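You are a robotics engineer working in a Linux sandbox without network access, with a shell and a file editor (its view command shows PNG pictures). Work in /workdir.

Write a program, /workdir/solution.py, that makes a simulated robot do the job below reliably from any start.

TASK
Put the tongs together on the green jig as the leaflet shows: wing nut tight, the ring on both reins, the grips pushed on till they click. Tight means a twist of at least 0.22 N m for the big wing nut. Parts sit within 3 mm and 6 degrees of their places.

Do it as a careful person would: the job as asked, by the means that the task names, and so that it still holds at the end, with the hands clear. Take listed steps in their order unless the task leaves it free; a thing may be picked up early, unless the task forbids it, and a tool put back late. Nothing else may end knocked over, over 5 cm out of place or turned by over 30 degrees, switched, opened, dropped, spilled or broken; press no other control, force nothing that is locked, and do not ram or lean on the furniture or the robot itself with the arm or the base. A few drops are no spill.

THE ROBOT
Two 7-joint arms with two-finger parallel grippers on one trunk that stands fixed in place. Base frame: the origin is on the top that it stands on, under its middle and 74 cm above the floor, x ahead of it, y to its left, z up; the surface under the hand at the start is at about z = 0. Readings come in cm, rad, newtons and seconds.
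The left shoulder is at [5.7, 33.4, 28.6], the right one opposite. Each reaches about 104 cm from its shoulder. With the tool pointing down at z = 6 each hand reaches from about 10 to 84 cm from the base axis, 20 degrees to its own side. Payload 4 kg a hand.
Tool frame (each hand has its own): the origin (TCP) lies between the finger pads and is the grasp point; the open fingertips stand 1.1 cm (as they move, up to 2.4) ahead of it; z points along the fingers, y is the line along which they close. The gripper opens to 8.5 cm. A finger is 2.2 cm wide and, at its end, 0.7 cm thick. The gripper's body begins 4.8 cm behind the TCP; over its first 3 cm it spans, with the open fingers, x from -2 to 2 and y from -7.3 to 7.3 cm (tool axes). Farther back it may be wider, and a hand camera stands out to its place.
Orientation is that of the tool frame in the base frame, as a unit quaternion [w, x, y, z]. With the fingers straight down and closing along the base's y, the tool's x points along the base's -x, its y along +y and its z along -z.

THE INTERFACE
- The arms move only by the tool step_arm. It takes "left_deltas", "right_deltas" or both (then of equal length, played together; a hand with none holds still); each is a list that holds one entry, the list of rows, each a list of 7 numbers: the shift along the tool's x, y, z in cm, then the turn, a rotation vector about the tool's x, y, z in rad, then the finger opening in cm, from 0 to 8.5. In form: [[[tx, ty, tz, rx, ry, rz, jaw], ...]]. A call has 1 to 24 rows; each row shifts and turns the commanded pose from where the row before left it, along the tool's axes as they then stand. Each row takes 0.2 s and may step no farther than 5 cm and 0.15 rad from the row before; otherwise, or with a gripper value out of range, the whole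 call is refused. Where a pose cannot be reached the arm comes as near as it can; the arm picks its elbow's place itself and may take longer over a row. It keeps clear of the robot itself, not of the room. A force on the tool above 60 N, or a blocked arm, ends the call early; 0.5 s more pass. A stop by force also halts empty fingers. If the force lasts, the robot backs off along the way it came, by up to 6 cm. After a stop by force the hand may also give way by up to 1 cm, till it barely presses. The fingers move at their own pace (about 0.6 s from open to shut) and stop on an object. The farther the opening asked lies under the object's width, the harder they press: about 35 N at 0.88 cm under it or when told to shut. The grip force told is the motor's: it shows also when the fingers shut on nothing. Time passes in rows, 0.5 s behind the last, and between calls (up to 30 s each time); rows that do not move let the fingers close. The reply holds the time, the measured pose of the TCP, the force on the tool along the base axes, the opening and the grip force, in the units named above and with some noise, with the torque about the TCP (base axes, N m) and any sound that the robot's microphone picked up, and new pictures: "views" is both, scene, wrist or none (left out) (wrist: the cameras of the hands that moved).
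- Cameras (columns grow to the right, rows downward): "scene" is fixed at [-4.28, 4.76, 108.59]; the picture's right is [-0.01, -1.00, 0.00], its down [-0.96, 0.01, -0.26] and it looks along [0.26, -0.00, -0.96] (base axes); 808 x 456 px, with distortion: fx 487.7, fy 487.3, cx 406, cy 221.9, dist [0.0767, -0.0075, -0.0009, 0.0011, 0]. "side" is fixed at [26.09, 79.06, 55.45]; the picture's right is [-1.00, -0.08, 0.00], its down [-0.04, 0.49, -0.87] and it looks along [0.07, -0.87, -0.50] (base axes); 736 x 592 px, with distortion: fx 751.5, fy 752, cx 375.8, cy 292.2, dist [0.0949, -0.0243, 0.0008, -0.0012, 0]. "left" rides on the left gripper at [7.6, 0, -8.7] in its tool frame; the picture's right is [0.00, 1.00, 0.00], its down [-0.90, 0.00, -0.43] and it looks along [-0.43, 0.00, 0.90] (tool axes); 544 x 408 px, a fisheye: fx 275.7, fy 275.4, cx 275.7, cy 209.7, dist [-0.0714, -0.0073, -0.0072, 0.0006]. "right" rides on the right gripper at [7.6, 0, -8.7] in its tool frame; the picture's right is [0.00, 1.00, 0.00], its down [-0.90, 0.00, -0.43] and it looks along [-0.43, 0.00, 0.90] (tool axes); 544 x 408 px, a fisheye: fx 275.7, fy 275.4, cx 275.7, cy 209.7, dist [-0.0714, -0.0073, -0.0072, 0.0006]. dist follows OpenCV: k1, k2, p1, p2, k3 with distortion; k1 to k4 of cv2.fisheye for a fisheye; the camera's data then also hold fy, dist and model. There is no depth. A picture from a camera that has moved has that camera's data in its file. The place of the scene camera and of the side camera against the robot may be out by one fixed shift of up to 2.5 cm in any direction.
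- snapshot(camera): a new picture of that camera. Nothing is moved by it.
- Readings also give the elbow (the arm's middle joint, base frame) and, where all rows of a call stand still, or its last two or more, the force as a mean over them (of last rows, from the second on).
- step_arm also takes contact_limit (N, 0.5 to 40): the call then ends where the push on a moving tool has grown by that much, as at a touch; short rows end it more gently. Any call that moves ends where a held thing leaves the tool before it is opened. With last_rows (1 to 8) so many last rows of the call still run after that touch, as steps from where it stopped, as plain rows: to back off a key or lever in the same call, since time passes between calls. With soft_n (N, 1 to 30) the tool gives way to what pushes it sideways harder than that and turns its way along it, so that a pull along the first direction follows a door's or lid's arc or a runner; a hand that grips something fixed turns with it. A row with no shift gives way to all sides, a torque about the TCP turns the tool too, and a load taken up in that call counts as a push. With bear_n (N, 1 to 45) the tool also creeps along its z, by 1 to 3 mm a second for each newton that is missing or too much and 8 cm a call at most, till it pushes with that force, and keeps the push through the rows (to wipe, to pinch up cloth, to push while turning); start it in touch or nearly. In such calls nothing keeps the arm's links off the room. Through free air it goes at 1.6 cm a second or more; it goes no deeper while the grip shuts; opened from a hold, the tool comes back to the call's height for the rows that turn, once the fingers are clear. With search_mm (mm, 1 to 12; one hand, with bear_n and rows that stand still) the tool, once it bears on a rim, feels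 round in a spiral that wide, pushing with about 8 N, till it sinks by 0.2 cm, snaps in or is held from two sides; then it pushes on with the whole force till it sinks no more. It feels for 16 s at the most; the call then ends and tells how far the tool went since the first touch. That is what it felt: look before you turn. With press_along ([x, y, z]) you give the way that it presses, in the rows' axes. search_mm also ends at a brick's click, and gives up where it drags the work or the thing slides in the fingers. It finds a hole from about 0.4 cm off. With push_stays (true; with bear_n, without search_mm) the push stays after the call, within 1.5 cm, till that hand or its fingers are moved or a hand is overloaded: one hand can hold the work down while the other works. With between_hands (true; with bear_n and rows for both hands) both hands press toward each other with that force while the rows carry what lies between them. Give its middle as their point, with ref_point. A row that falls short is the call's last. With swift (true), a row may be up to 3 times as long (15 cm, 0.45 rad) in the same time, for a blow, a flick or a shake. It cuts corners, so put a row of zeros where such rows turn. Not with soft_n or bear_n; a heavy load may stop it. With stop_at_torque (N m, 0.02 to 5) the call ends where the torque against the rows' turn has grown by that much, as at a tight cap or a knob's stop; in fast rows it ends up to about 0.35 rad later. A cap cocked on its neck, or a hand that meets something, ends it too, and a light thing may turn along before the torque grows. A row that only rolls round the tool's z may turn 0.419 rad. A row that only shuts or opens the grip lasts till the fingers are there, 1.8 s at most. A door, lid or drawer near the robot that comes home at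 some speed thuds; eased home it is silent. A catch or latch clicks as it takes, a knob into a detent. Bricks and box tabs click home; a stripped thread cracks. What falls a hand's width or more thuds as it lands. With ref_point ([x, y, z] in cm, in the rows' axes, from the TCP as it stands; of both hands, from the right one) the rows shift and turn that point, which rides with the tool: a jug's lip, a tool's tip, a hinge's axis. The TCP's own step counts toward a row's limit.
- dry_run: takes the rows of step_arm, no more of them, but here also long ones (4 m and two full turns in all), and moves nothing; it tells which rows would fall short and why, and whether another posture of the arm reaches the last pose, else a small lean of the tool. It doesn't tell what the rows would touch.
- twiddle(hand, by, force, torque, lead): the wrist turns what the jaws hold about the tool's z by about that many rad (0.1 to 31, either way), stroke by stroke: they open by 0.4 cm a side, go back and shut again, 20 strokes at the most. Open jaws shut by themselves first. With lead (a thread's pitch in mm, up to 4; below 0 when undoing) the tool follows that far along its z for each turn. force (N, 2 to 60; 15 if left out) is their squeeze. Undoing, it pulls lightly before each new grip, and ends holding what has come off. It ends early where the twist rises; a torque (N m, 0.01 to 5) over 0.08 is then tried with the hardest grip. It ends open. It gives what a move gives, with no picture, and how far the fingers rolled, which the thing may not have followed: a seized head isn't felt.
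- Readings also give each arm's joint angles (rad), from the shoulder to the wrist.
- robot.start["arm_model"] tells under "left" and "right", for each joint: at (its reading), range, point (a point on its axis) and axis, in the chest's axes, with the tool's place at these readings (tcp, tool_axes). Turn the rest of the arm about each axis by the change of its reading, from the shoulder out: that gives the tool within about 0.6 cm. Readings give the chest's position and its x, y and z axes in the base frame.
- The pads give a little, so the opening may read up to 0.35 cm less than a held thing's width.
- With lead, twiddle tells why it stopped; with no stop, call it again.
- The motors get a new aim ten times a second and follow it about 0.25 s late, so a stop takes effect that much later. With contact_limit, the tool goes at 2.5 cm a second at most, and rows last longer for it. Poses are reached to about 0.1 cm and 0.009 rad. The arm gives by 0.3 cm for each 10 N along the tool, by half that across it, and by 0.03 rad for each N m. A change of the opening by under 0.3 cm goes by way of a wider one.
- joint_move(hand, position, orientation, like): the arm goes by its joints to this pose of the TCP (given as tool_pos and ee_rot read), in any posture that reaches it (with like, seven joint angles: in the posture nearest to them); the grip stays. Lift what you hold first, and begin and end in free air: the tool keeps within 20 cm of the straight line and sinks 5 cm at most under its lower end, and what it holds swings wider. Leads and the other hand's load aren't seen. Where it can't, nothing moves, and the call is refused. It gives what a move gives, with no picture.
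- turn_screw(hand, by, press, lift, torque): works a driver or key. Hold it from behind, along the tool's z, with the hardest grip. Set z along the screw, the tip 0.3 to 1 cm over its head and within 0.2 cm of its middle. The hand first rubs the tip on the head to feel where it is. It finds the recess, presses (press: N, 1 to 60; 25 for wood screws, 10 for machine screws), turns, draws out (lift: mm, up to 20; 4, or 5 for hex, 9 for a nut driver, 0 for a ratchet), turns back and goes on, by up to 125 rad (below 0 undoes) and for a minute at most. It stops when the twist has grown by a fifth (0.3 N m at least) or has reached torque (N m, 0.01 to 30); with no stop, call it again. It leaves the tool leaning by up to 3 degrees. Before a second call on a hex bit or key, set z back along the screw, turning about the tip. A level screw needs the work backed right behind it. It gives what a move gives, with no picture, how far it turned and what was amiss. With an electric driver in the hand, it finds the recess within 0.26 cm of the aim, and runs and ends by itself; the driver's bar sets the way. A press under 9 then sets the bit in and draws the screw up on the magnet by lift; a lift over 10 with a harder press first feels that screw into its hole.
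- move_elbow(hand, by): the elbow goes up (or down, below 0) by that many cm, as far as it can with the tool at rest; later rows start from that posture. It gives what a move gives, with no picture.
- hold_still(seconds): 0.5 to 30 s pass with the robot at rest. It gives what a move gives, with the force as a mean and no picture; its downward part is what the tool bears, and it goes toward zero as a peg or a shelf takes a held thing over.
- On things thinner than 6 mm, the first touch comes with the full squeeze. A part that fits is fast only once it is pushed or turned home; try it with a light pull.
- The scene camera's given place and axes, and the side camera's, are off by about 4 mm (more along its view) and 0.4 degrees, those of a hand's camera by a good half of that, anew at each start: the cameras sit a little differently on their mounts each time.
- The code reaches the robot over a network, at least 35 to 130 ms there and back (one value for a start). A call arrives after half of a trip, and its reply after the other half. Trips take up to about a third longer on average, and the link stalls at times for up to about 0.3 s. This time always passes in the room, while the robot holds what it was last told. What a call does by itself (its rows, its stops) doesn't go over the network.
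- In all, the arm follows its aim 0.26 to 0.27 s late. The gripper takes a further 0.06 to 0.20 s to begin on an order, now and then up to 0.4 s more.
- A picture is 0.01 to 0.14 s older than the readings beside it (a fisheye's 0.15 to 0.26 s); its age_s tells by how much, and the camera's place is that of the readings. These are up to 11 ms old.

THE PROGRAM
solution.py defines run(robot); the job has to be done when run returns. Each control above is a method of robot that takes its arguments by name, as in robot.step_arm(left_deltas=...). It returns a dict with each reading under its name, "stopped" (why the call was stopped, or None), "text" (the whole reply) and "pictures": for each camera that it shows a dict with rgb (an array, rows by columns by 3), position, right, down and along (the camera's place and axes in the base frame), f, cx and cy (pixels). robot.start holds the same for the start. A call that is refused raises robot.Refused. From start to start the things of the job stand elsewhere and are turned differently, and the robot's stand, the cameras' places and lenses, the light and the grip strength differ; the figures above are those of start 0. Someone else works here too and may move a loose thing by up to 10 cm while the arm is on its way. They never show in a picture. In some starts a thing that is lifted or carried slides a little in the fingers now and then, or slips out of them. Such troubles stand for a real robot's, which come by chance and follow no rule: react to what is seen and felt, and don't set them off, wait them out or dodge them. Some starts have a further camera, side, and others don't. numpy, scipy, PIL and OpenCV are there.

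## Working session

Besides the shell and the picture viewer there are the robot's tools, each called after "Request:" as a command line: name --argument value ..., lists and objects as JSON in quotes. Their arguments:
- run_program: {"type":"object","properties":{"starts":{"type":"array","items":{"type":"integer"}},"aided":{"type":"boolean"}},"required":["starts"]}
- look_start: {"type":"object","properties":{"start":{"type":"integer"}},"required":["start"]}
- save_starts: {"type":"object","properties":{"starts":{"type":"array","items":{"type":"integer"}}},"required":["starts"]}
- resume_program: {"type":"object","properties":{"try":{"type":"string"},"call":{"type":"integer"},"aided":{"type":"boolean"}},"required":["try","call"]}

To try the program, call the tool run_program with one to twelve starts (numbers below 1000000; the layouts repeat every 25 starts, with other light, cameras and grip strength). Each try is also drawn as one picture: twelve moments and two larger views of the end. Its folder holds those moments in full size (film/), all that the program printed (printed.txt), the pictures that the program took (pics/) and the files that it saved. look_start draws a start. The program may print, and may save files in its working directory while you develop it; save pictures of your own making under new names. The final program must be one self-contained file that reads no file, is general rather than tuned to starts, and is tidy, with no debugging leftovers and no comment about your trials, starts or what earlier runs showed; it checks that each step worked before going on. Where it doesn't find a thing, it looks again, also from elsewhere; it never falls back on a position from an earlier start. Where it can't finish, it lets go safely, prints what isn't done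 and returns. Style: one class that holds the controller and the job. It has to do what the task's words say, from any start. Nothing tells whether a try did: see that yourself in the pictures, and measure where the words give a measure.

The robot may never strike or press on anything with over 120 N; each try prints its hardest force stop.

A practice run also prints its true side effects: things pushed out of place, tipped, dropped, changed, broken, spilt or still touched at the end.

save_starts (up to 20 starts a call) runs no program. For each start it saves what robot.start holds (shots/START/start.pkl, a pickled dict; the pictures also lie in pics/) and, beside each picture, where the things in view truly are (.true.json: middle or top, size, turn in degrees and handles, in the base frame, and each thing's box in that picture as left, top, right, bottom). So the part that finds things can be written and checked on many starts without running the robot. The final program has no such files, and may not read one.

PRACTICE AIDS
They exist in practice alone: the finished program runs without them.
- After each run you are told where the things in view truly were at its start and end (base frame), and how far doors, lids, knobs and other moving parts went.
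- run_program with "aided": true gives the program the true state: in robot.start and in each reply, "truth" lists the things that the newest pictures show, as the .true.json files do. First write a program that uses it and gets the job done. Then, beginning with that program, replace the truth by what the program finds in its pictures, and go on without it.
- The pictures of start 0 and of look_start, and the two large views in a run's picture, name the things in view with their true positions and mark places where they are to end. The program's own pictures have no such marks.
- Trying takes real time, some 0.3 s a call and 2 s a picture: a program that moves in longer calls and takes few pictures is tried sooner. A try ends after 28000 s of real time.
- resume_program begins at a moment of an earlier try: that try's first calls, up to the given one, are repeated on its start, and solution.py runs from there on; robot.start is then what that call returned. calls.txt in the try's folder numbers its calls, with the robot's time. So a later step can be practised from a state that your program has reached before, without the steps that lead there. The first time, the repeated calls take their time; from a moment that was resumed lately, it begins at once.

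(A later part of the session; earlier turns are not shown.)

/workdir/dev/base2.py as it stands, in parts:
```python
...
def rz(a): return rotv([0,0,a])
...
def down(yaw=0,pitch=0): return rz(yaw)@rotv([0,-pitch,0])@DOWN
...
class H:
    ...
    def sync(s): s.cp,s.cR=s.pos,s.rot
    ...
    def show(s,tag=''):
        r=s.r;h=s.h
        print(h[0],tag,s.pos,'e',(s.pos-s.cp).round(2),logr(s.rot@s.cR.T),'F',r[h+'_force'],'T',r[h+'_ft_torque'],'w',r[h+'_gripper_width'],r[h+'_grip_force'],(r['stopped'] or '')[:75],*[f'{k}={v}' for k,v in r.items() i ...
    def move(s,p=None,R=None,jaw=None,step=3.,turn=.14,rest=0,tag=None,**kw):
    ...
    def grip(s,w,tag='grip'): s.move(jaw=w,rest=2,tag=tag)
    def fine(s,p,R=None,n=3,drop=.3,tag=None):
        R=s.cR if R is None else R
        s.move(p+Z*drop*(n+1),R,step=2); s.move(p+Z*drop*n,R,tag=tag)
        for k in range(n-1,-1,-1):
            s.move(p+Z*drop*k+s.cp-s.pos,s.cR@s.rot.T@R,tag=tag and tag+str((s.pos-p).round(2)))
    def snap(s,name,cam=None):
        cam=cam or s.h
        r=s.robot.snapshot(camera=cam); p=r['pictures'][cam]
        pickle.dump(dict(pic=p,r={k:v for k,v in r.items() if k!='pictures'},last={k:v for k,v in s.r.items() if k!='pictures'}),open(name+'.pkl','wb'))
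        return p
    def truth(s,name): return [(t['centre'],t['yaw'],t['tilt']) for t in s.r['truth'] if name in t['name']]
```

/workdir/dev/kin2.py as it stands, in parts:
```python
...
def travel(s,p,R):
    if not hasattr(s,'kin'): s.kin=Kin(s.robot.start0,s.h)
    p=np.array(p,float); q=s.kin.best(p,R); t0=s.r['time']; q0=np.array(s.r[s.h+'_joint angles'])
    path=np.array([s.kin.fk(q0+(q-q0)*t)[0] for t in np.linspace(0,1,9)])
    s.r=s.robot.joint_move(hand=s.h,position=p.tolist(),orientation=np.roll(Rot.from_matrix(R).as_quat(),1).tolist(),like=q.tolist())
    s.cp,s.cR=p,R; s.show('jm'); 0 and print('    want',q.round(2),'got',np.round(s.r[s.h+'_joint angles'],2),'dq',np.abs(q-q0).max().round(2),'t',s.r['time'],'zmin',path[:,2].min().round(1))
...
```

Request:
run_program --starts '[1]' --aided true

```text
start 1: the program ran to its end; ended at 110 s after 72 calls; force stops 0; side effects: tong shim is still touched; picture: runs/009_start1/film.png
truly, at the start (base frame, cm): pivot bolt middle [40.5, 17.0, 2.2], turned 108.0 degrees; grooved tong half middle [18.6, -9.3, 2.6], turned -119.0 degrees; brass washer middle [36.8, 31.2, 2.3], turned -112.0 degrees; grooved tong half middle [23.9, -7.6, 2.6], turned 124.0 degrees; steel washer middle [34.5, 25.6, 2.3], turned -112.0 degrees; rein ring middle [49.2, 9.3, 1.0], turned -179.0 degrees; big wing nut middle [36.5, -20.7, 1.1], turned 66.0 degrees; wooden grip middle [27.4, -47.6, 1.1], turned -78.0 degrees; wooden grip middle [39.6, -38.2, 1.1], turned -103.0 degrees; leaflet middle [67.2, -13.1, 13.3], turned -93.0 degrees; peg board middle [35.6, 28.4, 1.4], turned -112.0 degrees; tong rest middle [20.8, -6.9, 1.1], turned -72.0 degrees
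truly, at the end (base frame, cm): pivot bolt middle [39.5, -0.9, 5.5], turned 90.0 degrees; grooved tong half middle [39.0, -9.1, 5.1], turned -92.0 degrees; brass washer middle [39.5, -1.0, 8.2], turned -90.0 degrees; grooved tong half middle [23.9, -7.6, 2.6], turned 48.0 degrees; steel washer middle [34.5, 25.6, 2.3], turned -112.0 degrees; rein ring middle [49.2, 9.3, 1.0], turned -179.0 degrees; big wing nut middle [32.6, -30.0, 1.1], turned 90.0 degrees; wooden grip middle [27.4, -47.6, 1.1], turned -78.0 degrees; wooden grip middle [39.6, -38.2, 1.1], turned -103.0 degrees; tong rest middle [20.8, -6.9, 1.1], turned -72.0 degrees; leaflet middle [67.2, -13.1, 13.3], turned -93.0 degrees; peg board middle [35.6, 28.4, 1.4], turned -112.0 degrees
-0.02, -0.03] w 1.81 44.1 
r grip [ 32.58 -30.03   2.69] e [0.06 0.03 0.  ] [-0.001 -0.001 -0.   ] F [0.0, 0.8, 0.2] T [-0.02, 0.0, 0.03] w 3.01 0.1 
r jm [ 35.04 -34.98  25.05] e [0.04 0.02 0.05] [ 0.003 -0.006 -0.005] F [0.0, 0.4, 0.4] T [0.02, -0.03, 0.02] w 3.01 0.0 
l jm [40.47 16.99 12.03] e [-0.03 -0.01  0.03] [0.001 0.002 0.002] F [1.1, 0.3, 0.2] T [-0.03, 0.0, -0.02] w 8.5 0.1 
l grip [40.45 17.02  4.59] e [-0.05 -0.04  0.02] [ 0.004 -0.005 -0.001] F [-0.1, -0.1, 1.2] T [-0.01, -0.05, 0.01] w 0.96 43.7 
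l jm [39.52 -1.   12.98] e [ 0.03 -0.03 -0.02] [ 0.    -0.003  0.004] F [-0.4, 0.2, 0.1] T [0.03, 0.04, -0.01] w 0.96 44.1 
l in [39.42 -1.08  7.95] e [ 0.03 -0.09  0.32] [ 0.003 -0.003 -0.001] F [0.7, -0.1, -0.1] T [-0.01, -0.05, -0.02] w 0.96 44.1 stopped in row 12 (left hand): the force on the tool changed by as much as 
l grip [39.42 -1.08  7.94] e [ 0.    0.   -0.01] [0. 0. 0.] F [0.1, 0.0, 0.2] T [-0.02, 0.0, 0.0] w 3.03 0.0 
l jm [34.99 30.   18.  ] e [-0.01  0.    0.  ] [-0.001 -0.004  0.003] F [-0.5, 0.5, -0.3] T [-0.01, 0.02, 0.0] w 3.03 0.1 
r jm [16.56 -5.9  11.98] e [-0.03  0.02 -0.02] [ 0.004  0.004 -0.004] F [0.1, 0.0, -0.8] T [-0.02, 0.01, -0.03] w 3.01 0.0 
r grip [16.57 -5.9   4.12] e [-0.05  0.1  -0.03] [-0.     0.003  0.001] F [1.3, 1.3, -0.4] T [0.0, 0.04, 0.01] w 1.16 44.0 
r up [16.55 -6.06 15.12] e [-0.07 -0.06 -0.03] [-0.     0.003  0.001] F [-0.8, 0.2, -2.3] T [-0.01, 0.01, 0.02] w 1.16 44.0 
r jm [38.08 -5.21 13.97] e [ 0.08 -0.04 -0.03] [ 0.002  0.001 -0.002] F [-0.2, -0.8, -2.8] T [0.02, 0.03, -0.03] w 1.16 43.7 
r in [38.02 -5.16  6.61] e [-0.01 -0.03  0.57] [-0.002 -0.001  0.   ] F [0.1, -0.4, -1.7] T [-0.02, 0.01, -0.02] w 1.16 43.4 stopped in row 21 (right hand): the force on the tool changed by as much as
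r grip [38.07 -5.12  6.62] e [0.05 0.04 0.01] [0. 0. 0.] F [-0.2, -0.5, 0.4] T [0.0, 0.0, 0.0] w 1.78 0.0 
r jm [ 34.95 -30.03  17.95] e [-0.05 -0.03 -0.05] [ 0.    -0.003  0.   ] F [0.0, -0.2, -1.0] T [-0.03, 0.03, 0.01] w 1.78 0.1 
l jm [36.79 31.21 12.  ] e [-0.01  0.01  0.  ] [0.002 0.004 0.001] F [-0.1, 0.7, 0.5] T [0.01, -0.01, 0.0] w 3.03 0.1 
l grip [36.79 31.18  4.21] e [-0.04 -0.07  0.03] [ 0.002 -0.003 -0.002] F [0.1, -0.3, -0.6] T [0.01, 0.03, -0.01] w 2.55 43.8 
l up [36.89 31.18 13.12] e [ 0.06 -0.07 -0.06] [ 0.002 -0.003 -0.002] F [0.0, 0.8, 0.2] T [-0.01, 0.0, 0.04] w 2.55 43.5 
l jm [39.52 -1.02 12.98] e [ 0.03 -0.05 -0.02] [-0.001  0.001  0.   ] F [0.3, 0.1, 0.7] T [0.0, 0.03, 0.01] w 2.55 43.8
```

```bash
cd /workdir; cat dev/base2.py dev/kin2.py > solution.py; cat >> solution.py <<'EOF'
def run(robot):
    L=H(robot,'left'); L.jaw=0; Rt=down(90.15*D); P=np.array([39.49,-.95,10.1])
    k=0
    for off in ([0,0],[.15,0],[0,.15],[-.25,0],[0,-.25],[.25,.25]):
        L.fine(P+[*off,0],Rt,n=2); t=L.r['time']
        L.r=robot.step_arm(left_deltas=[[[0,0,0,0,0,0,0]]*2],bear_n=4,search_mm=4); L.sync(); L.show(f'search {off} {L.r["time"]-t:.1f}')
        L.snap(f's{k}'); k+=1; print('   ',L.truth('brass'),L.truth('bolt'))
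        L.move(L.cp*[1,1,0]+Z*10.5,step=.5,contact_limit=6)
EOF
```

```text
(no output)
```

Request:
resume_program --try "runs/009_start1" --call 72 --aided true

```text
start 1: the program ran to its end; ended at 189 s after 42 calls; force stops 0; side effects: tong shim is still touched; picture: runs/010_start1/film.png
truly, at the start (base frame, cm): pivot bolt middle [40.5, 17.0, 2.2], turned 108.0 degrees; grooved tong half middle [18.6, -9.3, 2.6], turned -119.0 degrees; brass washer middle [36.8, 31.2, 2.3], turned -112.0 degrees; grooved tong half middle [23.9, -7.6, 2.6], turned 124.0 degrees; steel washer middle [34.5, 25.6, 2.3], turned -112.0 degrees; rein ring middle [49.2, 9.3, 1.0], turned -179.0 degrees; big wing nut middle [36.5, -20.7, 1.1], turned 66.0 degrees; wooden grip middle [27.4, -47.6, 1.1], turned -78.0 degrees; wooden grip middle [39.6, -38.2, 1.1], turned -103.0 degrees; leaflet middle [67.2, -13.1, 13.3], turned -93.0 degrees; peg board middle [35.6, 28.4, 1.4], turned -112.0 degrees; tong rest middle [20.8, -6.9, 1.1], turned -72.0 degrees
truly, at the end (base frame, cm): pivot bolt middle [39.5, -1.0, 5.5], turned 90.0 degrees; grooved tong half middle [38.9, -9.1, 5.1], turned -85.0 degrees; brass washer middle [39.3, -1.0, 8.6], turned -90.0 degrees; grooved tong half middle [23.9, -7.6, 2.6], turned 47.0 degrees; steel washer middle [34.5, 25.6, 2.3], turned -112.0 degrees; rein ring middle [49.2, 9.3, 1.0], turned -179.0 degrees; big wing nut middle [32.6, -30.0, 1.1], turned 90.0 degrees; wooden grip middle [27.4, -47.6, 1.1], turned -78.0 degrees; wooden grip middle [39.6, -38.2, 1.1], turned -103.0 degrees; tong rest middle [20.8, -6.9, 1.1], turned -72.0 degrees; leaflet middle [67.2, -13.1, 13.3], turned -93.0 degrees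; peg board middle [35.6, 28.4, 1.4], turned -112.0 degrees
l search [0, 0] 6.6 [39.49 -0.9   7.33] e [0. 0. 0.] [0. 0. 0.] F [-0.7, 0.2, 0.6] T [0.01, 0.01, 0.01] w 2.58 43.4 stopped in row 2 (left hand): it sank and bears again, or is held from two  the left tool went since the first touch=[-0.13, 0.03, -0.63]
    [([39.5, -0.9, 5.4], -90.0, 1)] [([39.5, -1.0, 5.5], 90.0, 0)]
l search [0.15, 0] 7.6 [39.67 -0.97  7.35] e [0. 0. 0.] [0. 0. 0.] F [-1.2, -0.3, 1.2] T [0.01, 0.0, 0.03] w 2.58 43.7 stopped in row 2 (left hand): it sank and bears again, or is held from two  the left tool went since the first touch=[0.08, -0.1, -0.62]
    [([39.6, -1.0, 5.4], -90.0, 0)] [([39.6, -1.0, 5.5], 90.0, 1)]
l search [0, 0.15] 8.2 [39.47 -0.99  7.33] e [0. 0. 0.] [0. 0. 0.] F [0.4, 0.4, 0.7] T [0.02, 0.01, -0.03] w 2.58 44.1 stopped in row 2 (left hand): it sank and bears again, or is held from two  the left tool went since the first touch=[0.0, -0.29, -2.32]
    [([39.5, -1.0, 5.4], -89.0, 1)] [([39.5, -1.0, 5.5], 90.0, 0)]
l search [-0.25, 0] 7.4 [39.43 -0.82  7.98] e [0. 0. 0.] [0. 0. 0.] F [-0.8, -0.8, 1.2] T [-0.03, -0.01, 0.01] w 2.58 43.9 stopped in row 2 (left hand): it sank and bears again, or is held from two  the left tool went since the first touch=[0.11, 0.08, -1.69]
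    [([39.4, -0.9, 6.0], -90.0, 1)] [([39.5, -0.9, 5.5], 90.0, 0)]
l search [0, -0.25] 6.5 [39.57 -1.01  7.98] e [0. 0. 0.] [0. 0. 0.] F [0.1, 0.3, 0.5] T [0.02, 0.01, 0.04] w 2.58 43.7 stopped in row 2 (left hand): it sank and bears again, or is held from two  the left tool went since the first touch=[0.12, 0.26, -1.69]
    [([39.6, -1.0, 6.1], -90.0, 1)] [([39.5, -1.0, 5.5], 90.0, 0)]
l search [0.25, 0.25] 12.7 [39.4  -0.86  7.34] e [0. 0. 0.] [0. 0. 0.] F [-0.1, -0.5, 0.2] T [-0.02, 0.02, 0.0] w 2.58 43.2 stopped in row 2 (left hand): it sank and bears again, or is held from two  the left tool went since the first touch=[-0.31, -0.19, -2.33]
    [([39.4, -0.9, 5.4], -90.0, 1)] [([39.5, -0.9, 5.5], 90.0, 0)]
```

```bash
cd /workdir; cat >> dev/kin2.py <<'EOF'
def call(s,rows,tag,**kw):
    t=s.r['time']; s.r=s.robot.step_arm(**{s.h+'_deltas':[rows]},**kw); s.sync(); s.show(f'{tag} {s.r["time"]-t:.1f}s')
H.call=call
def search(s,n=4,mm=4,**kw): s.call([[0,0,0,0,0,0,s.jaw]]*2,'search',bear_n=n,search_mm=mm,**kw)
H.search=search
J=np.array([39.49,-.97,0]); JY=-89.85*D; JR=rz(JY)
EOF
cat dev/base2.py dev/kin2.py > solution.py; cat >> solution.py <<'EOF'
def run(robot):
    robot.start0=robot.start
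    L=H(robot,'left'); L.jaw=0; R=H(robot,'right')
    L.search(); L.grip(3.5); L.move(L.cp*[1,1,0]+Z*13); L.travel([35,30,18],down(90*D))
    T=np.array([18.79,-.78,0]); TR=rz(-1.2535); sgn=1
    g=np.array([4.2,sgn*1.5,0]); a=sgn*16*D
    P=T+TR@([0,sgn*2.2,0]+g)
    R.travel(P+Z*12,down(-1.2535+a)); R.move(jaw=2.6)
    gz=2.6-.9+2.4
    R.fine(P+Z*gz); R.grip(0); R.move(R.cp+11*Z,rest=2)
    R.travel(J+JR@g+Z*14,down(JY+a)); R.fine(J+JR@g+Z*(gz+2.45+3.2)+[.2,.1,0],down(JY+a))
    R.search(5); R.search(5)
    R.grip(1.8); R.move(R.cp+7*Z,rest=2)
    R.travel([35,-30,18],down(JY))
    W=np.array([34.5,25.6,0])
    L.travel(W+Z*12,down(68*D)); L.move(jaw=4)
    L.fine(W+Z*(2.2-.25+2.35)); L.grip(0); L.move(L.cp+9*Z)
    L.travel(J+Z*13,down(JY+np.pi)); L.fine(J+Z*(7.7+.3+2.1)); L.search(); L.grip(3.5); L.move(L.cp*[1,1,0]+Z*13); L.travel([35,30,18],down(90*D))
    N=np.array([32.6,-30,0])
    R.travel(N+Z*12,down(-90*D)); R.move(jaw=3)
    R.fine(N+Z*(2.4+.15)); R.snap('n_pre'); R.grip(0); R.move(R.cp+10*Z); R.snap('n_held')
    R.travel(J+Z*14,down(0*D)); R.fine(J+Z*(7.7+2.55+.3)); R.snap('n_over'); print(R.r['truth'])
    print('NUT OVER')
    R.search(); R.snap('n_in'); print(R.truth('nut'),R.truth('bolt'))
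    for k in range(4):
        R.call([[0,0,0,0,0,.2,0]]*6,'turn',bear_n=4); print(R.truth('nut'),R.truth('bolt'))
    R.snap('n_turned')
    R.grip(6); R.snap('n_open'); R.snap('n_side','side'); print(R.truth('nut'),R.truth('bolt'))
EOF
```

```text
(no output)
```

Request:
resume_program --try "runs/009_start1" --call 72 --aided true

```text
start 1: the program ran to its end; ended at 244 s after 71 calls; force stops 0; side effects: none; picture: runs/011_start1/film.png
truly, at the start (base frame, cm): pivot bolt middle [40.5, 17.0, 2.2], turned 108.0 degrees; grooved tong half middle [18.6, -9.3, 2.6], turned -119.0 degrees; brass washer middle [36.8, 31.2, 2.3], turned -112.0 degrees; grooved tong half middle [23.9, -7.6, 2.6], turned 124.0 degrees; steel washer middle [34.5, 25.6, 2.3], turned -112.0 degrees; rein ring middle [49.2, 9.3, 1.0], turned -179.0 degrees; big wing nut middle [36.5, -20.7, 1.1], turned 66.0 degrees; wooden grip middle [27.4, -47.6, 1.1], turned -78.0 degrees; wooden grip middle [39.6, -38.2, 1.1], turned -103.0 degrees; leaflet middle [67.2, -13.1, 13.3], turned -93.0 degrees; peg board middle [35.6, 28.4, 1.4], turned -112.0 degrees; tong rest middle [20.8, -6.9, 1.1], turned -72.0 degrees
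truly, at the end (base frame, cm): pivot bolt middle [39.5, -1.0, 5.5], turned 90.0 degrees; grooved tong half middle [38.9, -9.2, 5.1], turned -97.0 degrees; brass washer middle [39.6, -1.0, 5.0], turned -90.0 degrees; grooved tong half middle [40.1, -9.2, 5.1], turned 81.0 degrees; steel washer middle [39.6, -0.9, 6.2], turned -91.0 degrees; rein ring middle [49.2, 9.3, 1.0], turned -179.0 degrees; big wing nut middle [39.5, -1.0, 8.2], turned -94.0 degrees; wooden grip middle [27.4, -47.6, 1.1], turned -78.0 degrees; wooden grip middle [39.6, -38.2, 1.1], turned -103.0 degrees; peg board middle [35.6, 28.4, 1.4], turned -112.0 degrees; tong rest middle [20.8, -6.9, 1.1], turned -72.0 degrees; leaflet middle [67.2, -13.1, 13.3], turned -93.0 degrees
4.3, 31.3], 'yaw': -100.0, 'tilt': 90, 'foot_top_z': [4.0, 6.1]}, {'name': 'brass washer', 'centre': [39.5, -1.1, 5.0], 'size': [2.6, 2.6, 0.2], 'yaw': -90.0, 'tilt': 0, 'foot_top_z': [4.9, 5.2]}, {'name': 'grooved tong half', 'centre': [40.1, -9.2, 5.1], 'size': [2.0, 4.3, 31.3], 'yaw': 85.0, 'tilt': 90, 'foot_top_z': [4.0, 6.1]}, {'name': 'steel washer', 'centre': [39.5, -1.1, 6.2], 'size': [2.3, 2.3, 0.2], 'yaw': -90.0, 'tilt': 0, 'foot_top_z': [6.0, 6.3]}, {'name': 'rein ring', 'centre': [49.2, 9.3, 1.0], 'size': [1.4, 6.6, 2.0], 'yaw': -179.0, 'tilt': 0, 'foot_top_z': [0.0, 2.0]}, {'name': 'big wing nut', 'centre': [39.5, -1.1, 9.1], 'size': [4.7, 1.8, 2.2], 'yaw': 180.0, 'tilt': 0, 'foot_top_z': [8.0, 10.2]}, {'name': 'wooden grip', 'centre': [27.4, -47.6, 1.1], 'size': [2.2, 2.2, 8.5], 'yaw': -78.0, 'tilt': 90, 'foot_top_z': [0.0, 2.2]}, {'name': 'wooden grip', 'centre': [39.6, -38.2, 1.1], 'size': [2.2, 2.2, 8.5], 'yaw': -103.0, 'tilt': 90, 'foot_top_z': [0.0, 2.2]}, {'name': 'peg board', 'centre': [35.6, 28.4, 1.4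], 'size': [11.0, 5.0, 2.8], 'yaw': -112.0, 'tilt': 0, 'foot_top_z': [0.0, 2.8]}, {'name': 'tong rest', 'centre': [20.8, -6.9, 1.1], 'size': [25.0, 12.0, 2.2], 'yaw': -72.0, 'tilt': 0, 'foot_top_z': [0.0, 2.2]}, {'name': 'leaflet', 'centre': [67.2, -13.1, 13.3], 'size': [42.0, 19.3, 26.5], 'yaw': -93.0, 'tilt': 0, 'foot_top_z': [0.0, 26.5]}]
NUT OVER
r search 18.2s [39.93 -1.21 10.01] e [0. 0. 0.] [0. 0. 0.] F [-1.4, 4.3, 3.3] T [0.21, -0.03, -0.01] w 1.7 43.7  the right tool went since the first touch=[0.4, -0.18, 0.22]
[([39.9, -1.2, 8.3], 179.0, 5)] [([39.7, -1.1, 5.6], 90.0, 5)]
r turn 2.5s [39.75 -1.46 10.  ] e [0. 0. 0.] [0. 0. 0.] F [-4.0, 1.1, 1.6] T [-0.02, 0.12, 0.04] w 1.7 43.8 
[([39.7, -1.4, 8.3], 111.0, 5)] [([39.6, -1.2, 5.6], 89.0, 5)]
r turn 2.4s [39.68 -1.39  9.98] e [0. 0. 0.] [0. 0. 0.] F [-4.1, 1.3, 4.2] T [-0.01, 0.19, 0.05] w 1.7 44.0 
[([39.7, -1.4, 8.3], 42.0, 4)] [([39.6, -1.2, 5.6], 90.0, 4)]
r turn 2.3s [39.79 -1.39 10.04] e [0. 0. 0.] [0. 0. 0.] F [-3.5, 1.2, 5.4] T [0.03, 0.17, 0.06] w 1.7 44.0 
[([39.9, -1.4, 8.3], -26.0, 6)] [([39.7, -1.2, 5.6], 89.0, 6)]
r turn 2.4s [39.69 -1.45 10.05] e [0. 0. 0.] [0. 0. 0.] F [-4.2, 2.1, 4.1] T [0.0, 0.2, 0.03] w 1.7 43.6 
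[([39.7, -1.5, 8.2], -95.0, 6)] [([39.6, -1.2, 5.6], 90.0, 6)]
r grip [39.68 -1.46 10.04] e [-0.01 -0.01 -0.01] [-0.001 -0.001 -0.001] F [-0.1, -0.5, 0.8] T [0.01, -0.01, 0.03] w 5.99 0.1 
[([39.5, -1.0, 8.2], -94.0, 0)] [([39.5, -1.0, 5.5], 90.0, 0)]
```

```bash
cd /workdir; ls; ls dev runs; cat dev/base2.py dev/kin2.py
```

```text
dev
pics
runs
shots
solution.py
start0
dev:
base.py
base2.py
cam.py
jig1.par
kin.py
kin2.py
m2.py
m3.py
m4.py
m5.py
m6.py
m_jig.py
meas.py
mont.py

runs:
003_start0
004_start1
005_start1
006_start1
007_start1
008_start1
009_start1
010_start1
011_start1
import pickle, time
import numpy as np, cv2
from scipy.spatial.transform import Rotation as Rot
np.set_printoptions(precision=3,suppress=True,linewidth=160)
def quat(q): return Rot.from_quat([q[1],q[2],q[3],q[0]]).as_matrix()
def rotv(v): return Rot.from_rotvec(v).as_matrix()
def logr(R): return Rot.from_matrix(R).as_rotvec()
def rz(a): return rotv([0,0,a])
DOWN=np.diag([-1.,1,-1]); D=np.pi/180; Z=np.array([0,0,1.])
def down(yaw=0,pitch=0): return rz(yaw)@rotv([0,-pitch,0])@DOWN
def tip(w): return 1.1+(np.sqrt(5.715**2-(w/2-.49)**2)-4.3)*.92
class H:
    def __init__(s,robot,h):
        s.robot=robot; s.h=h; s.r=robot.start; s.jaw=min(8.5,s.r[h+'_gripper_width']); s.sync()
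    def sync(s): s.cp,s.cR=s.pos,s.rot
    pos=property(lambda s:np.array(s.r[s.h+'_tool_pos'],float))
    rot=property(lambda s:quat(s.r[s.h+'_ee_rot']))
    def show(s,tag=''):
        r=s.r;h=s.h
        print(h[0],tag,s.pos,'e',(s.pos-s.cp).round(2),logr(s.rot@s.cR.T),'F',r[h+'_force'],'T',r[h+'_ft_torque'],'w',r[h+'_gripper_width'],r[h+'_grip_force'],(r['stopped'] or '')[:75],*[f'{k}={v}' for k,v in r.items() if not k.startswith(('left','right','chest','stopped')) and k not in('stopped','text','time','pictures','truth')])
    def move(s,p=None,R=None,jaw=None,step=3.,turn=.14,rest=0,tag=None,**kw):
        p0,R0=s.cp,s.cR
        p=p0 if p is None else np.array(p,float); R=R0 if R is None else R
        if jaw is not None: s.jaw=jaw
        w=logr(R0.T@R)
        n=int(max(1,np.ceil(np.linalg.norm(p-p0)/step),np.ceil(np.linalg.norm(w)/turn)))
        rows=[list(map(float,[*((R0@rotv(w*i/n)).T@(p-p0)/n),*(w/n),s.jaw])) for i in range(n)]+[[0,0,0,0,0,0,s.jaw]]*rest
        s.cp,s.cR=p,R
        for i in range(0,len(rows),24):
            s.r=s.robot.step_arm(**{s.h+'_deltas':[rows[i:i+24]]},**kw)
            if s.r['stopped']: break
        if tag is not None or s.r['stopped']: s.show(tag or '')
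        if s.r['stopped'] or np.linalg.norm(s.pos-s.cp)>.8: s.sync()
        return s.r
    def grip(s,w,tag='grip'): s.move(jaw=w,rest=2,tag=tag)
    def fine(s,p,R=None,n=3,drop=.3,tag=None):
        R=s.cR if R is None else R
        s.move(p+Z*drop*(n+1),R,step=2); s.move(p+Z*drop*n,R,tag=tag)
        for k in range(n-1,-1,-1):
            s.move(p+Z*drop*k+s.cp-s.pos,s.cR@s.rot.T@R,tag=tag and tag+str((s.pos-p).round(2)))
    def snap(s,name,cam=None):
        cam=cam or s.h
        r=s.robot.snapshot(camera=cam); p=r['pictures'][cam]
        pickle.dump(dict(pic=p,r={k:v for k,v in r.items() if k!='pictures'},last={k:v for k,v in s.r.items() if k!='pictures'}),open(name+'.pkl','wb'))
        return p
    def truth(s,name): return [(t['centre'],t['yaw'],t['tilt']) for t in s.r['truth'] if name in t['name']]
def rv(v): return cv2.Rodrigues(np.asarray(v,float))[0]
class Kin:
    def __init__(s,start,h):
        m=start['arm_model'][h]; c=np.array(start['chest position']); s.side=1 if h=='left' else -1
        s.at=np.array(m['at']); s.lim=np.array(m['range']); s.pt=np.array(m['point'])+c; s.ax=np.array(m['axis']); s.ax/=np.linalg.norm(s.ax,axis=1)[:,None]
        s.tcp=np.array(m['tcp'])+c; s.R=np.array(m['tool_axes']).T; s.sh=np.array([*s.pt[0,:2],s.pt[1,2]])
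    def fk(s,q):
        R=np.eye(3);t=np.zeros(3);P=[];A=[]
        for i in range(7):
            P.append(R@s.pt[i]+t);A.append(R@s.ax[i]); Q=rv(s.ax[i]*(q[i]-s.at[i])); t=t+R@(s.pt[i]-Q@s.pt[i]); R=R@Q
        return R@s.tcp+t,R@s.R,np.array(P),np.array(A)
    def ik(s,p,R,swing):
        w=p-30.95*R[:,2]-s.sh; u=w/np.linalg.norm(w); n=np.cross(Z,u); n=rv(u*-swing*s.side)@(n/np.linalg.norm(n))
        q=np.array([-s.side*np.arctan2(w[1],w[0]),.7,0,1.7,0,.8,0])
        for it in range(40):
            t,Q,P,A=s.fk(q)
            if it==0: q[6]=logr(Q.T@R)[2]*np.sign(A[6]@Q[:,2]); continue
            e=np.r_[(p-t)/30,logr(R@Q.T),(s.sh-P[3])@n/30]
            if np.abs(e).max()<1e-3: return (q+np.pi)%(2*np.pi)-np.pi
            J=np.vstack([np.cross(A,t-P).T/30,A.T,np.cross(A,P[3]-P)@n/30*(np.arange(7)<3)])
            d=J.T@np.linalg.solve(J@J.T+1e-3*np.eye(7),e); q=q+d*min(1,.5/np.abs(d).max())
    def best(s,p,R):
        out=[]
        for sw in (.25,0,.5,-.25,.75):
            q=s.ik(p,R,sw)
            if q is not None:
                m=np.minimum(q-s.lim[:,0],s.lim[:,1]-q); out.append((abs(sw-.25)+5*np.maximum(0,[.4,.2,.4,.05,.4,.25,.4]-m).sum(),q))
        return min(out,key=lambda o:o[0])[1]
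def travel(s,p,R):
    if not hasattr(s,'kin'): s.kin=Kin(s.robot.start0,s.h)
    p=np.array(p,float); q=s.kin.best(p,R); t0=s.r['time']; q0=np.array(s.r[s.h+'_joint angles'])
    path=np.array([s.kin.fk(q0+(q-q0)*t)[0] for t in np.linspace(0,1,9)])
    s.r=s.robot.joint_move(hand=s.h,position=p.tolist(),orientation=np.roll(Rot.from_matrix(R).as_quat(),1).tolist(),like=q.tolist())
    s.cp,s.cR=p,R; s.show('jm'); 0 and print('    want',q.round(2),'got',np.round(s.r[s.h+'_joint angles'],2),'dq',np.abs(q-q0).max().round(2),'t',s.r['time'],'zmin',path[:,2].min().round(1))
H.travel=travel
def call(s,rows,tag,**kw):
    t=s.r['time']; s.r=s.robot.step_arm(**{s.h+'_deltas':[rows]},**kw); s.sync(); s.show(f'{tag} {s.r["time"]-t:.1f}s')
H.call=call
def search(s,n=4,mm=4,**kw): s.call([[0,0,0,0,0,0,s.jaw]]*2,'search',bear_n=n,search_mm=mm,**kw)
H.search=search
J=np.array([39.49,-.97,0]); JY=-89.85*D; JR=rz(JY)
```

```bash
cd /workdir; cat solution.py | tail -n 90; tail -n 30 runs/011_start1/calls.txt
```

```text
        n=int(max(1,np.ceil(np.linalg.norm(p-p0)/step),np.ceil(np.linalg.norm(w)/turn)))
        rows=[list(map(float,[*((R0@rotv(w*i/n)).T@(p-p0)/n),*(w/n),s.jaw])) for i in range(n)]+[[0,0,0,0,0,0,s.jaw]]*rest
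        s.cp,s.cR=p,R
        for i in range(0,len(rows),24):
            s.r=s.robot.step_arm(**{s.h+'_deltas':[rows[i:i+24]]},**kw)
            if s.r['stopped']: break
        if tag is not None or s.r['stopped']: s.show(tag or '')
        if s.r['stopped'] or np.linalg.norm(s.pos-s.cp)>.8: s.sync()
        return s.r
    def grip(s,w,tag='grip'): s.move(jaw=w,rest=2,tag=tag)
    def fine(s,p,R=None,n=3,drop=.3,tag=None):
        R=s.cR if R is None else R
        s.move(p+Z*drop*(n+1),R,step=2); s.move(p+Z*drop*n,R,tag=tag)
        for k in range(n-1,-1,-1):
            s.move(p+Z*drop*k+s.cp-s.pos,s.cR@s.rot.T@R,tag=tag and tag+str((s.pos-p).round(2)))
    def snap(s,name,cam=None):
        cam=cam or s.h
        r=s.robot.snapshot(camera=cam); p=r['pictures'][cam]
        pickle.dump(dict(pic=p,r={k:v for k,v in r.items() if k!='pictures'},last={k:v for k,v in s.r.items() if k!='pictures'}),open(name+'.pkl','wb'))
        return p
    def truth(s,name): return [(t['centre'],t['yaw'],t['tilt']) for t in s.r['truth'] if name in t['name']]
def rv(v): return cv2.Rodrigues(np.asarray(v,float))[0]
class Kin:
    def __init__(s,start,h):
        m=start['arm_model'][h]; c=np.array(start['chest position']); s.side=1 if h=='left' else -1
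        s.at=np.array(m['at']); s.lim=np.array(m['range']); s.pt=np.array(m['point'])+c; s.ax=np.array(m['axis']); s.ax/=np.linalg.norm(s.ax,axis=1)[:,None]
        s.tcp=np.array(m['tcp'])+c; s.R=np.array(m['tool_axes']).T; s.sh=np.array([*s.pt[0,:2],s.pt[1,2]])
    def fk(s,q):
        R=np.eye(3);t=np.zeros(3);P=[];A=[]
        for i in range(7):
            P.append(R@s.pt[i]+t);A.append(R@s.ax[i]); Q=rv(s.ax[i]*(q[i]-s.at[i])); t=t+R@(s.pt[i]-Q@s.pt[i]); R=R@Q
        return R@s.tcp+t,R@s.R,np.array(P),np.array(A)
    def ik(s,p,R,swing):
        w=p-30.95*R[:,2]-s.sh; u=w/np.linalg.norm(w); n=np.cross(Z,u); n=rv(u*-swing*s.side)@(n/np.linalg.norm(n))
        q=np.array([-s.side*np.arctan2(w[1],w[0]),.7,0,1.7,0,.8,0])
        for it in range(40):
            t,Q,P,A=s.fk(q)
            if it==0: q[6]=logr(Q.T@R)[2]*np.sign(A[6]@Q[:,2]); continue
            e=np.r_[(p-t)/30,logr(R@Q.T),(s.sh-P[3])@n/30]
            if np.abs(e).max()<1e-3: return (q+np.pi)%(2*np.pi)-np.pi
            J=np.vstack([np.cross(A,t-P).T/30,A.T,np.cross(A,P[3]-P)@n/30*(np.arange(7)<3)])
            d=J.T@np.linalg.solve(J@J.T+1e-3*np.eye(7),e); q=q+d*min(1,.5/np.abs(d).max())
    def best(s,p,R):
        out=[]
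        for sw in (.25,0,.5,-.25,.75):
            q=s.ik(p,R,sw)
            if q is not None:
                m=np.minimum(q-s.lim[:,0],s.lim[:,1]-q); out.append((abs(sw-.25)+5*np.maximum(0,[.4,.2,.4,.05,.4,.25,.4]-m).sum(),q))
        return min(out,key=lambda o:o[0])[1]
def travel(s,p,R):
    if not hasattr(s,'kin'): s.kin=Kin(s.robot.start0,s.h)
    p=np.array(p,float); q=s.kin.best(p,R); t0=s.r['time']; q0=np.array(s.r[s.h+'_joint angles'])
    path=np.array([s.kin.fk(q0+(q-q0)*t)[0] for t in np.linspace(0,1,9)])
    s.r=s.robot.joint_move(hand=s.h,position=p.tolist(),orientation=np.roll(Rot.from_matrix(R).as_quat(),1).tolist(),like=q.tolist())
    s.cp,s.cR=p,R; s.show('jm'); 0 and print('    want',q.round(2),'got',np.round(s.r[s.h+'_joint angles'],2),'dq',np.abs(q-q0).max().round(2),'t',s.r['time'],'zmin',path[:,2].min().round(1))
H.travel=travel
def call(s,rows,tag,**kw):
    t=s.r['time']; s.r=s.robot.step_arm(**{s.h+'_deltas':[rows]},**kw); s.sync(); s.show(f'{tag} {s.r["time"]-t:.1f}s')
H.call=call
def search(s,n=4,mm=4,**kw): s.call([[0,0,0,0,0,0,s.jaw]]*2,'search',bear_n=n,search_mm=mm,**kw)
H.search=search
J=np.array([39.49,-.97,0]); JY=-89.85*D; JR=rz(JY)
def run(robot):
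    robot.start0=robot.start
    L=H(robot,'left'); L.jaw=0; R=H(robot,'right')
    L.search(); L.grip(3.5); L.move(L.cp*[1,1,0]+Z*13); L.travel([35,30,18],down(90*D))
    T=np.array([18.79,-.78,0]); TR=rz(-1.2535); sgn=1
    g=np.array([4.2,sgn*1.5,0]); a=sgn*16*D
    P=T+TR@([0,sgn*2.2,0]+g)
    R.travel(P+Z*12,down(-1.2535+a)); R.move(jaw=2.6)
    gz=2.6-.9+2.4
    R.fine(P+Z*gz); R.grip(0); R.move(R.cp+11*Z,rest=2)
    R.travel(J+JR@g+Z*14,down(JY+a)); R.fine(J+JR@g+Z*(gz+2.45+3.2)+[.2,.1,0],down(JY+a))
    R.search(5); R.search(5)
    R.grip(1.8); R.move(R.cp+7*Z,rest=2)
    R.travel([35,-30,18],down(JY))
    W=np.array([34.5,25.6,0])
    L.travel(W+Z*12,down(68*D)); L.move(jaw=4)
    L.fine(W+Z*(2.2-.25+2.35)); L.grip(0); L.move(L.cp+9*Z)
    L.travel(J+Z*13,down(JY+np.pi)); L.fine(J+Z*(7.7+.3+2.1)); L.search(); L.grip(3.5); L.move(L.cp*[1,1,0]+Z*13); L.travel([35,30,18],down(90*D))
    N=np.array([32.6,-30,0])
    R.travel(N+Z*12,down(-90*D)); R.move(jaw=3)
    R.fine(N+Z*(2.4+.15)); R.snap('n_pre'); R.grip(0); R.move(R.cp+10*Z); R.snap('n_held')
    R.travel(J+Z*14,down(0*D)); R.fine(J+Z*(7.7+2.55+.3)); R.snap('n_over'); print(R.r['truth'])
    print('NUT OVER')
    R.search(); R.snap('n_in'); print(R.truth('nut'),R.truth('bolt'))
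    for k in range(4):
        R.call([[0,0,0,0,0,.2,0]]*6,'turn',bear_n=4); print(R.truth('nut'),R.truth('bolt'))
    R.snap('n_turned')
    R.grip(6); R.snap('n_open'); R.snap('n_side','side'); print(R.truth('nut'),R.truth('bolt'))
114 191.8 s step_arm
115 195.6 s joint_move
116 197.1 s joint_move
117 198.3 s step_arm
118 199.8 s step_arm
119 200.6 s step_arm
120 201.4 s step_arm
121 202.2 s step_arm
122 202.9 s step_arm
123 203.0 s snapshot
124 204.6 s step_arm
125 206.0 s step_arm
126 206.0 s snapshot
127 209.9 s joint_move
128 210.9 s step_arm
129 211.7 s step_arm
130 212.4 s step_arm
131 213.2 s step_arm
132 214.0 s step_arm
133 214.0 s snapshot
134 232.2 s step_arm
135 232.3 s snapshot
136 234.7 s step_arm
137 237.1 s step_arm
138 239.4 s step_arm
139 241.8 s step_arm
140 241.9 s snapshot
141 243.9 s step_arm
142 243.9 s snapshot
143 244.0 s snapshot
```

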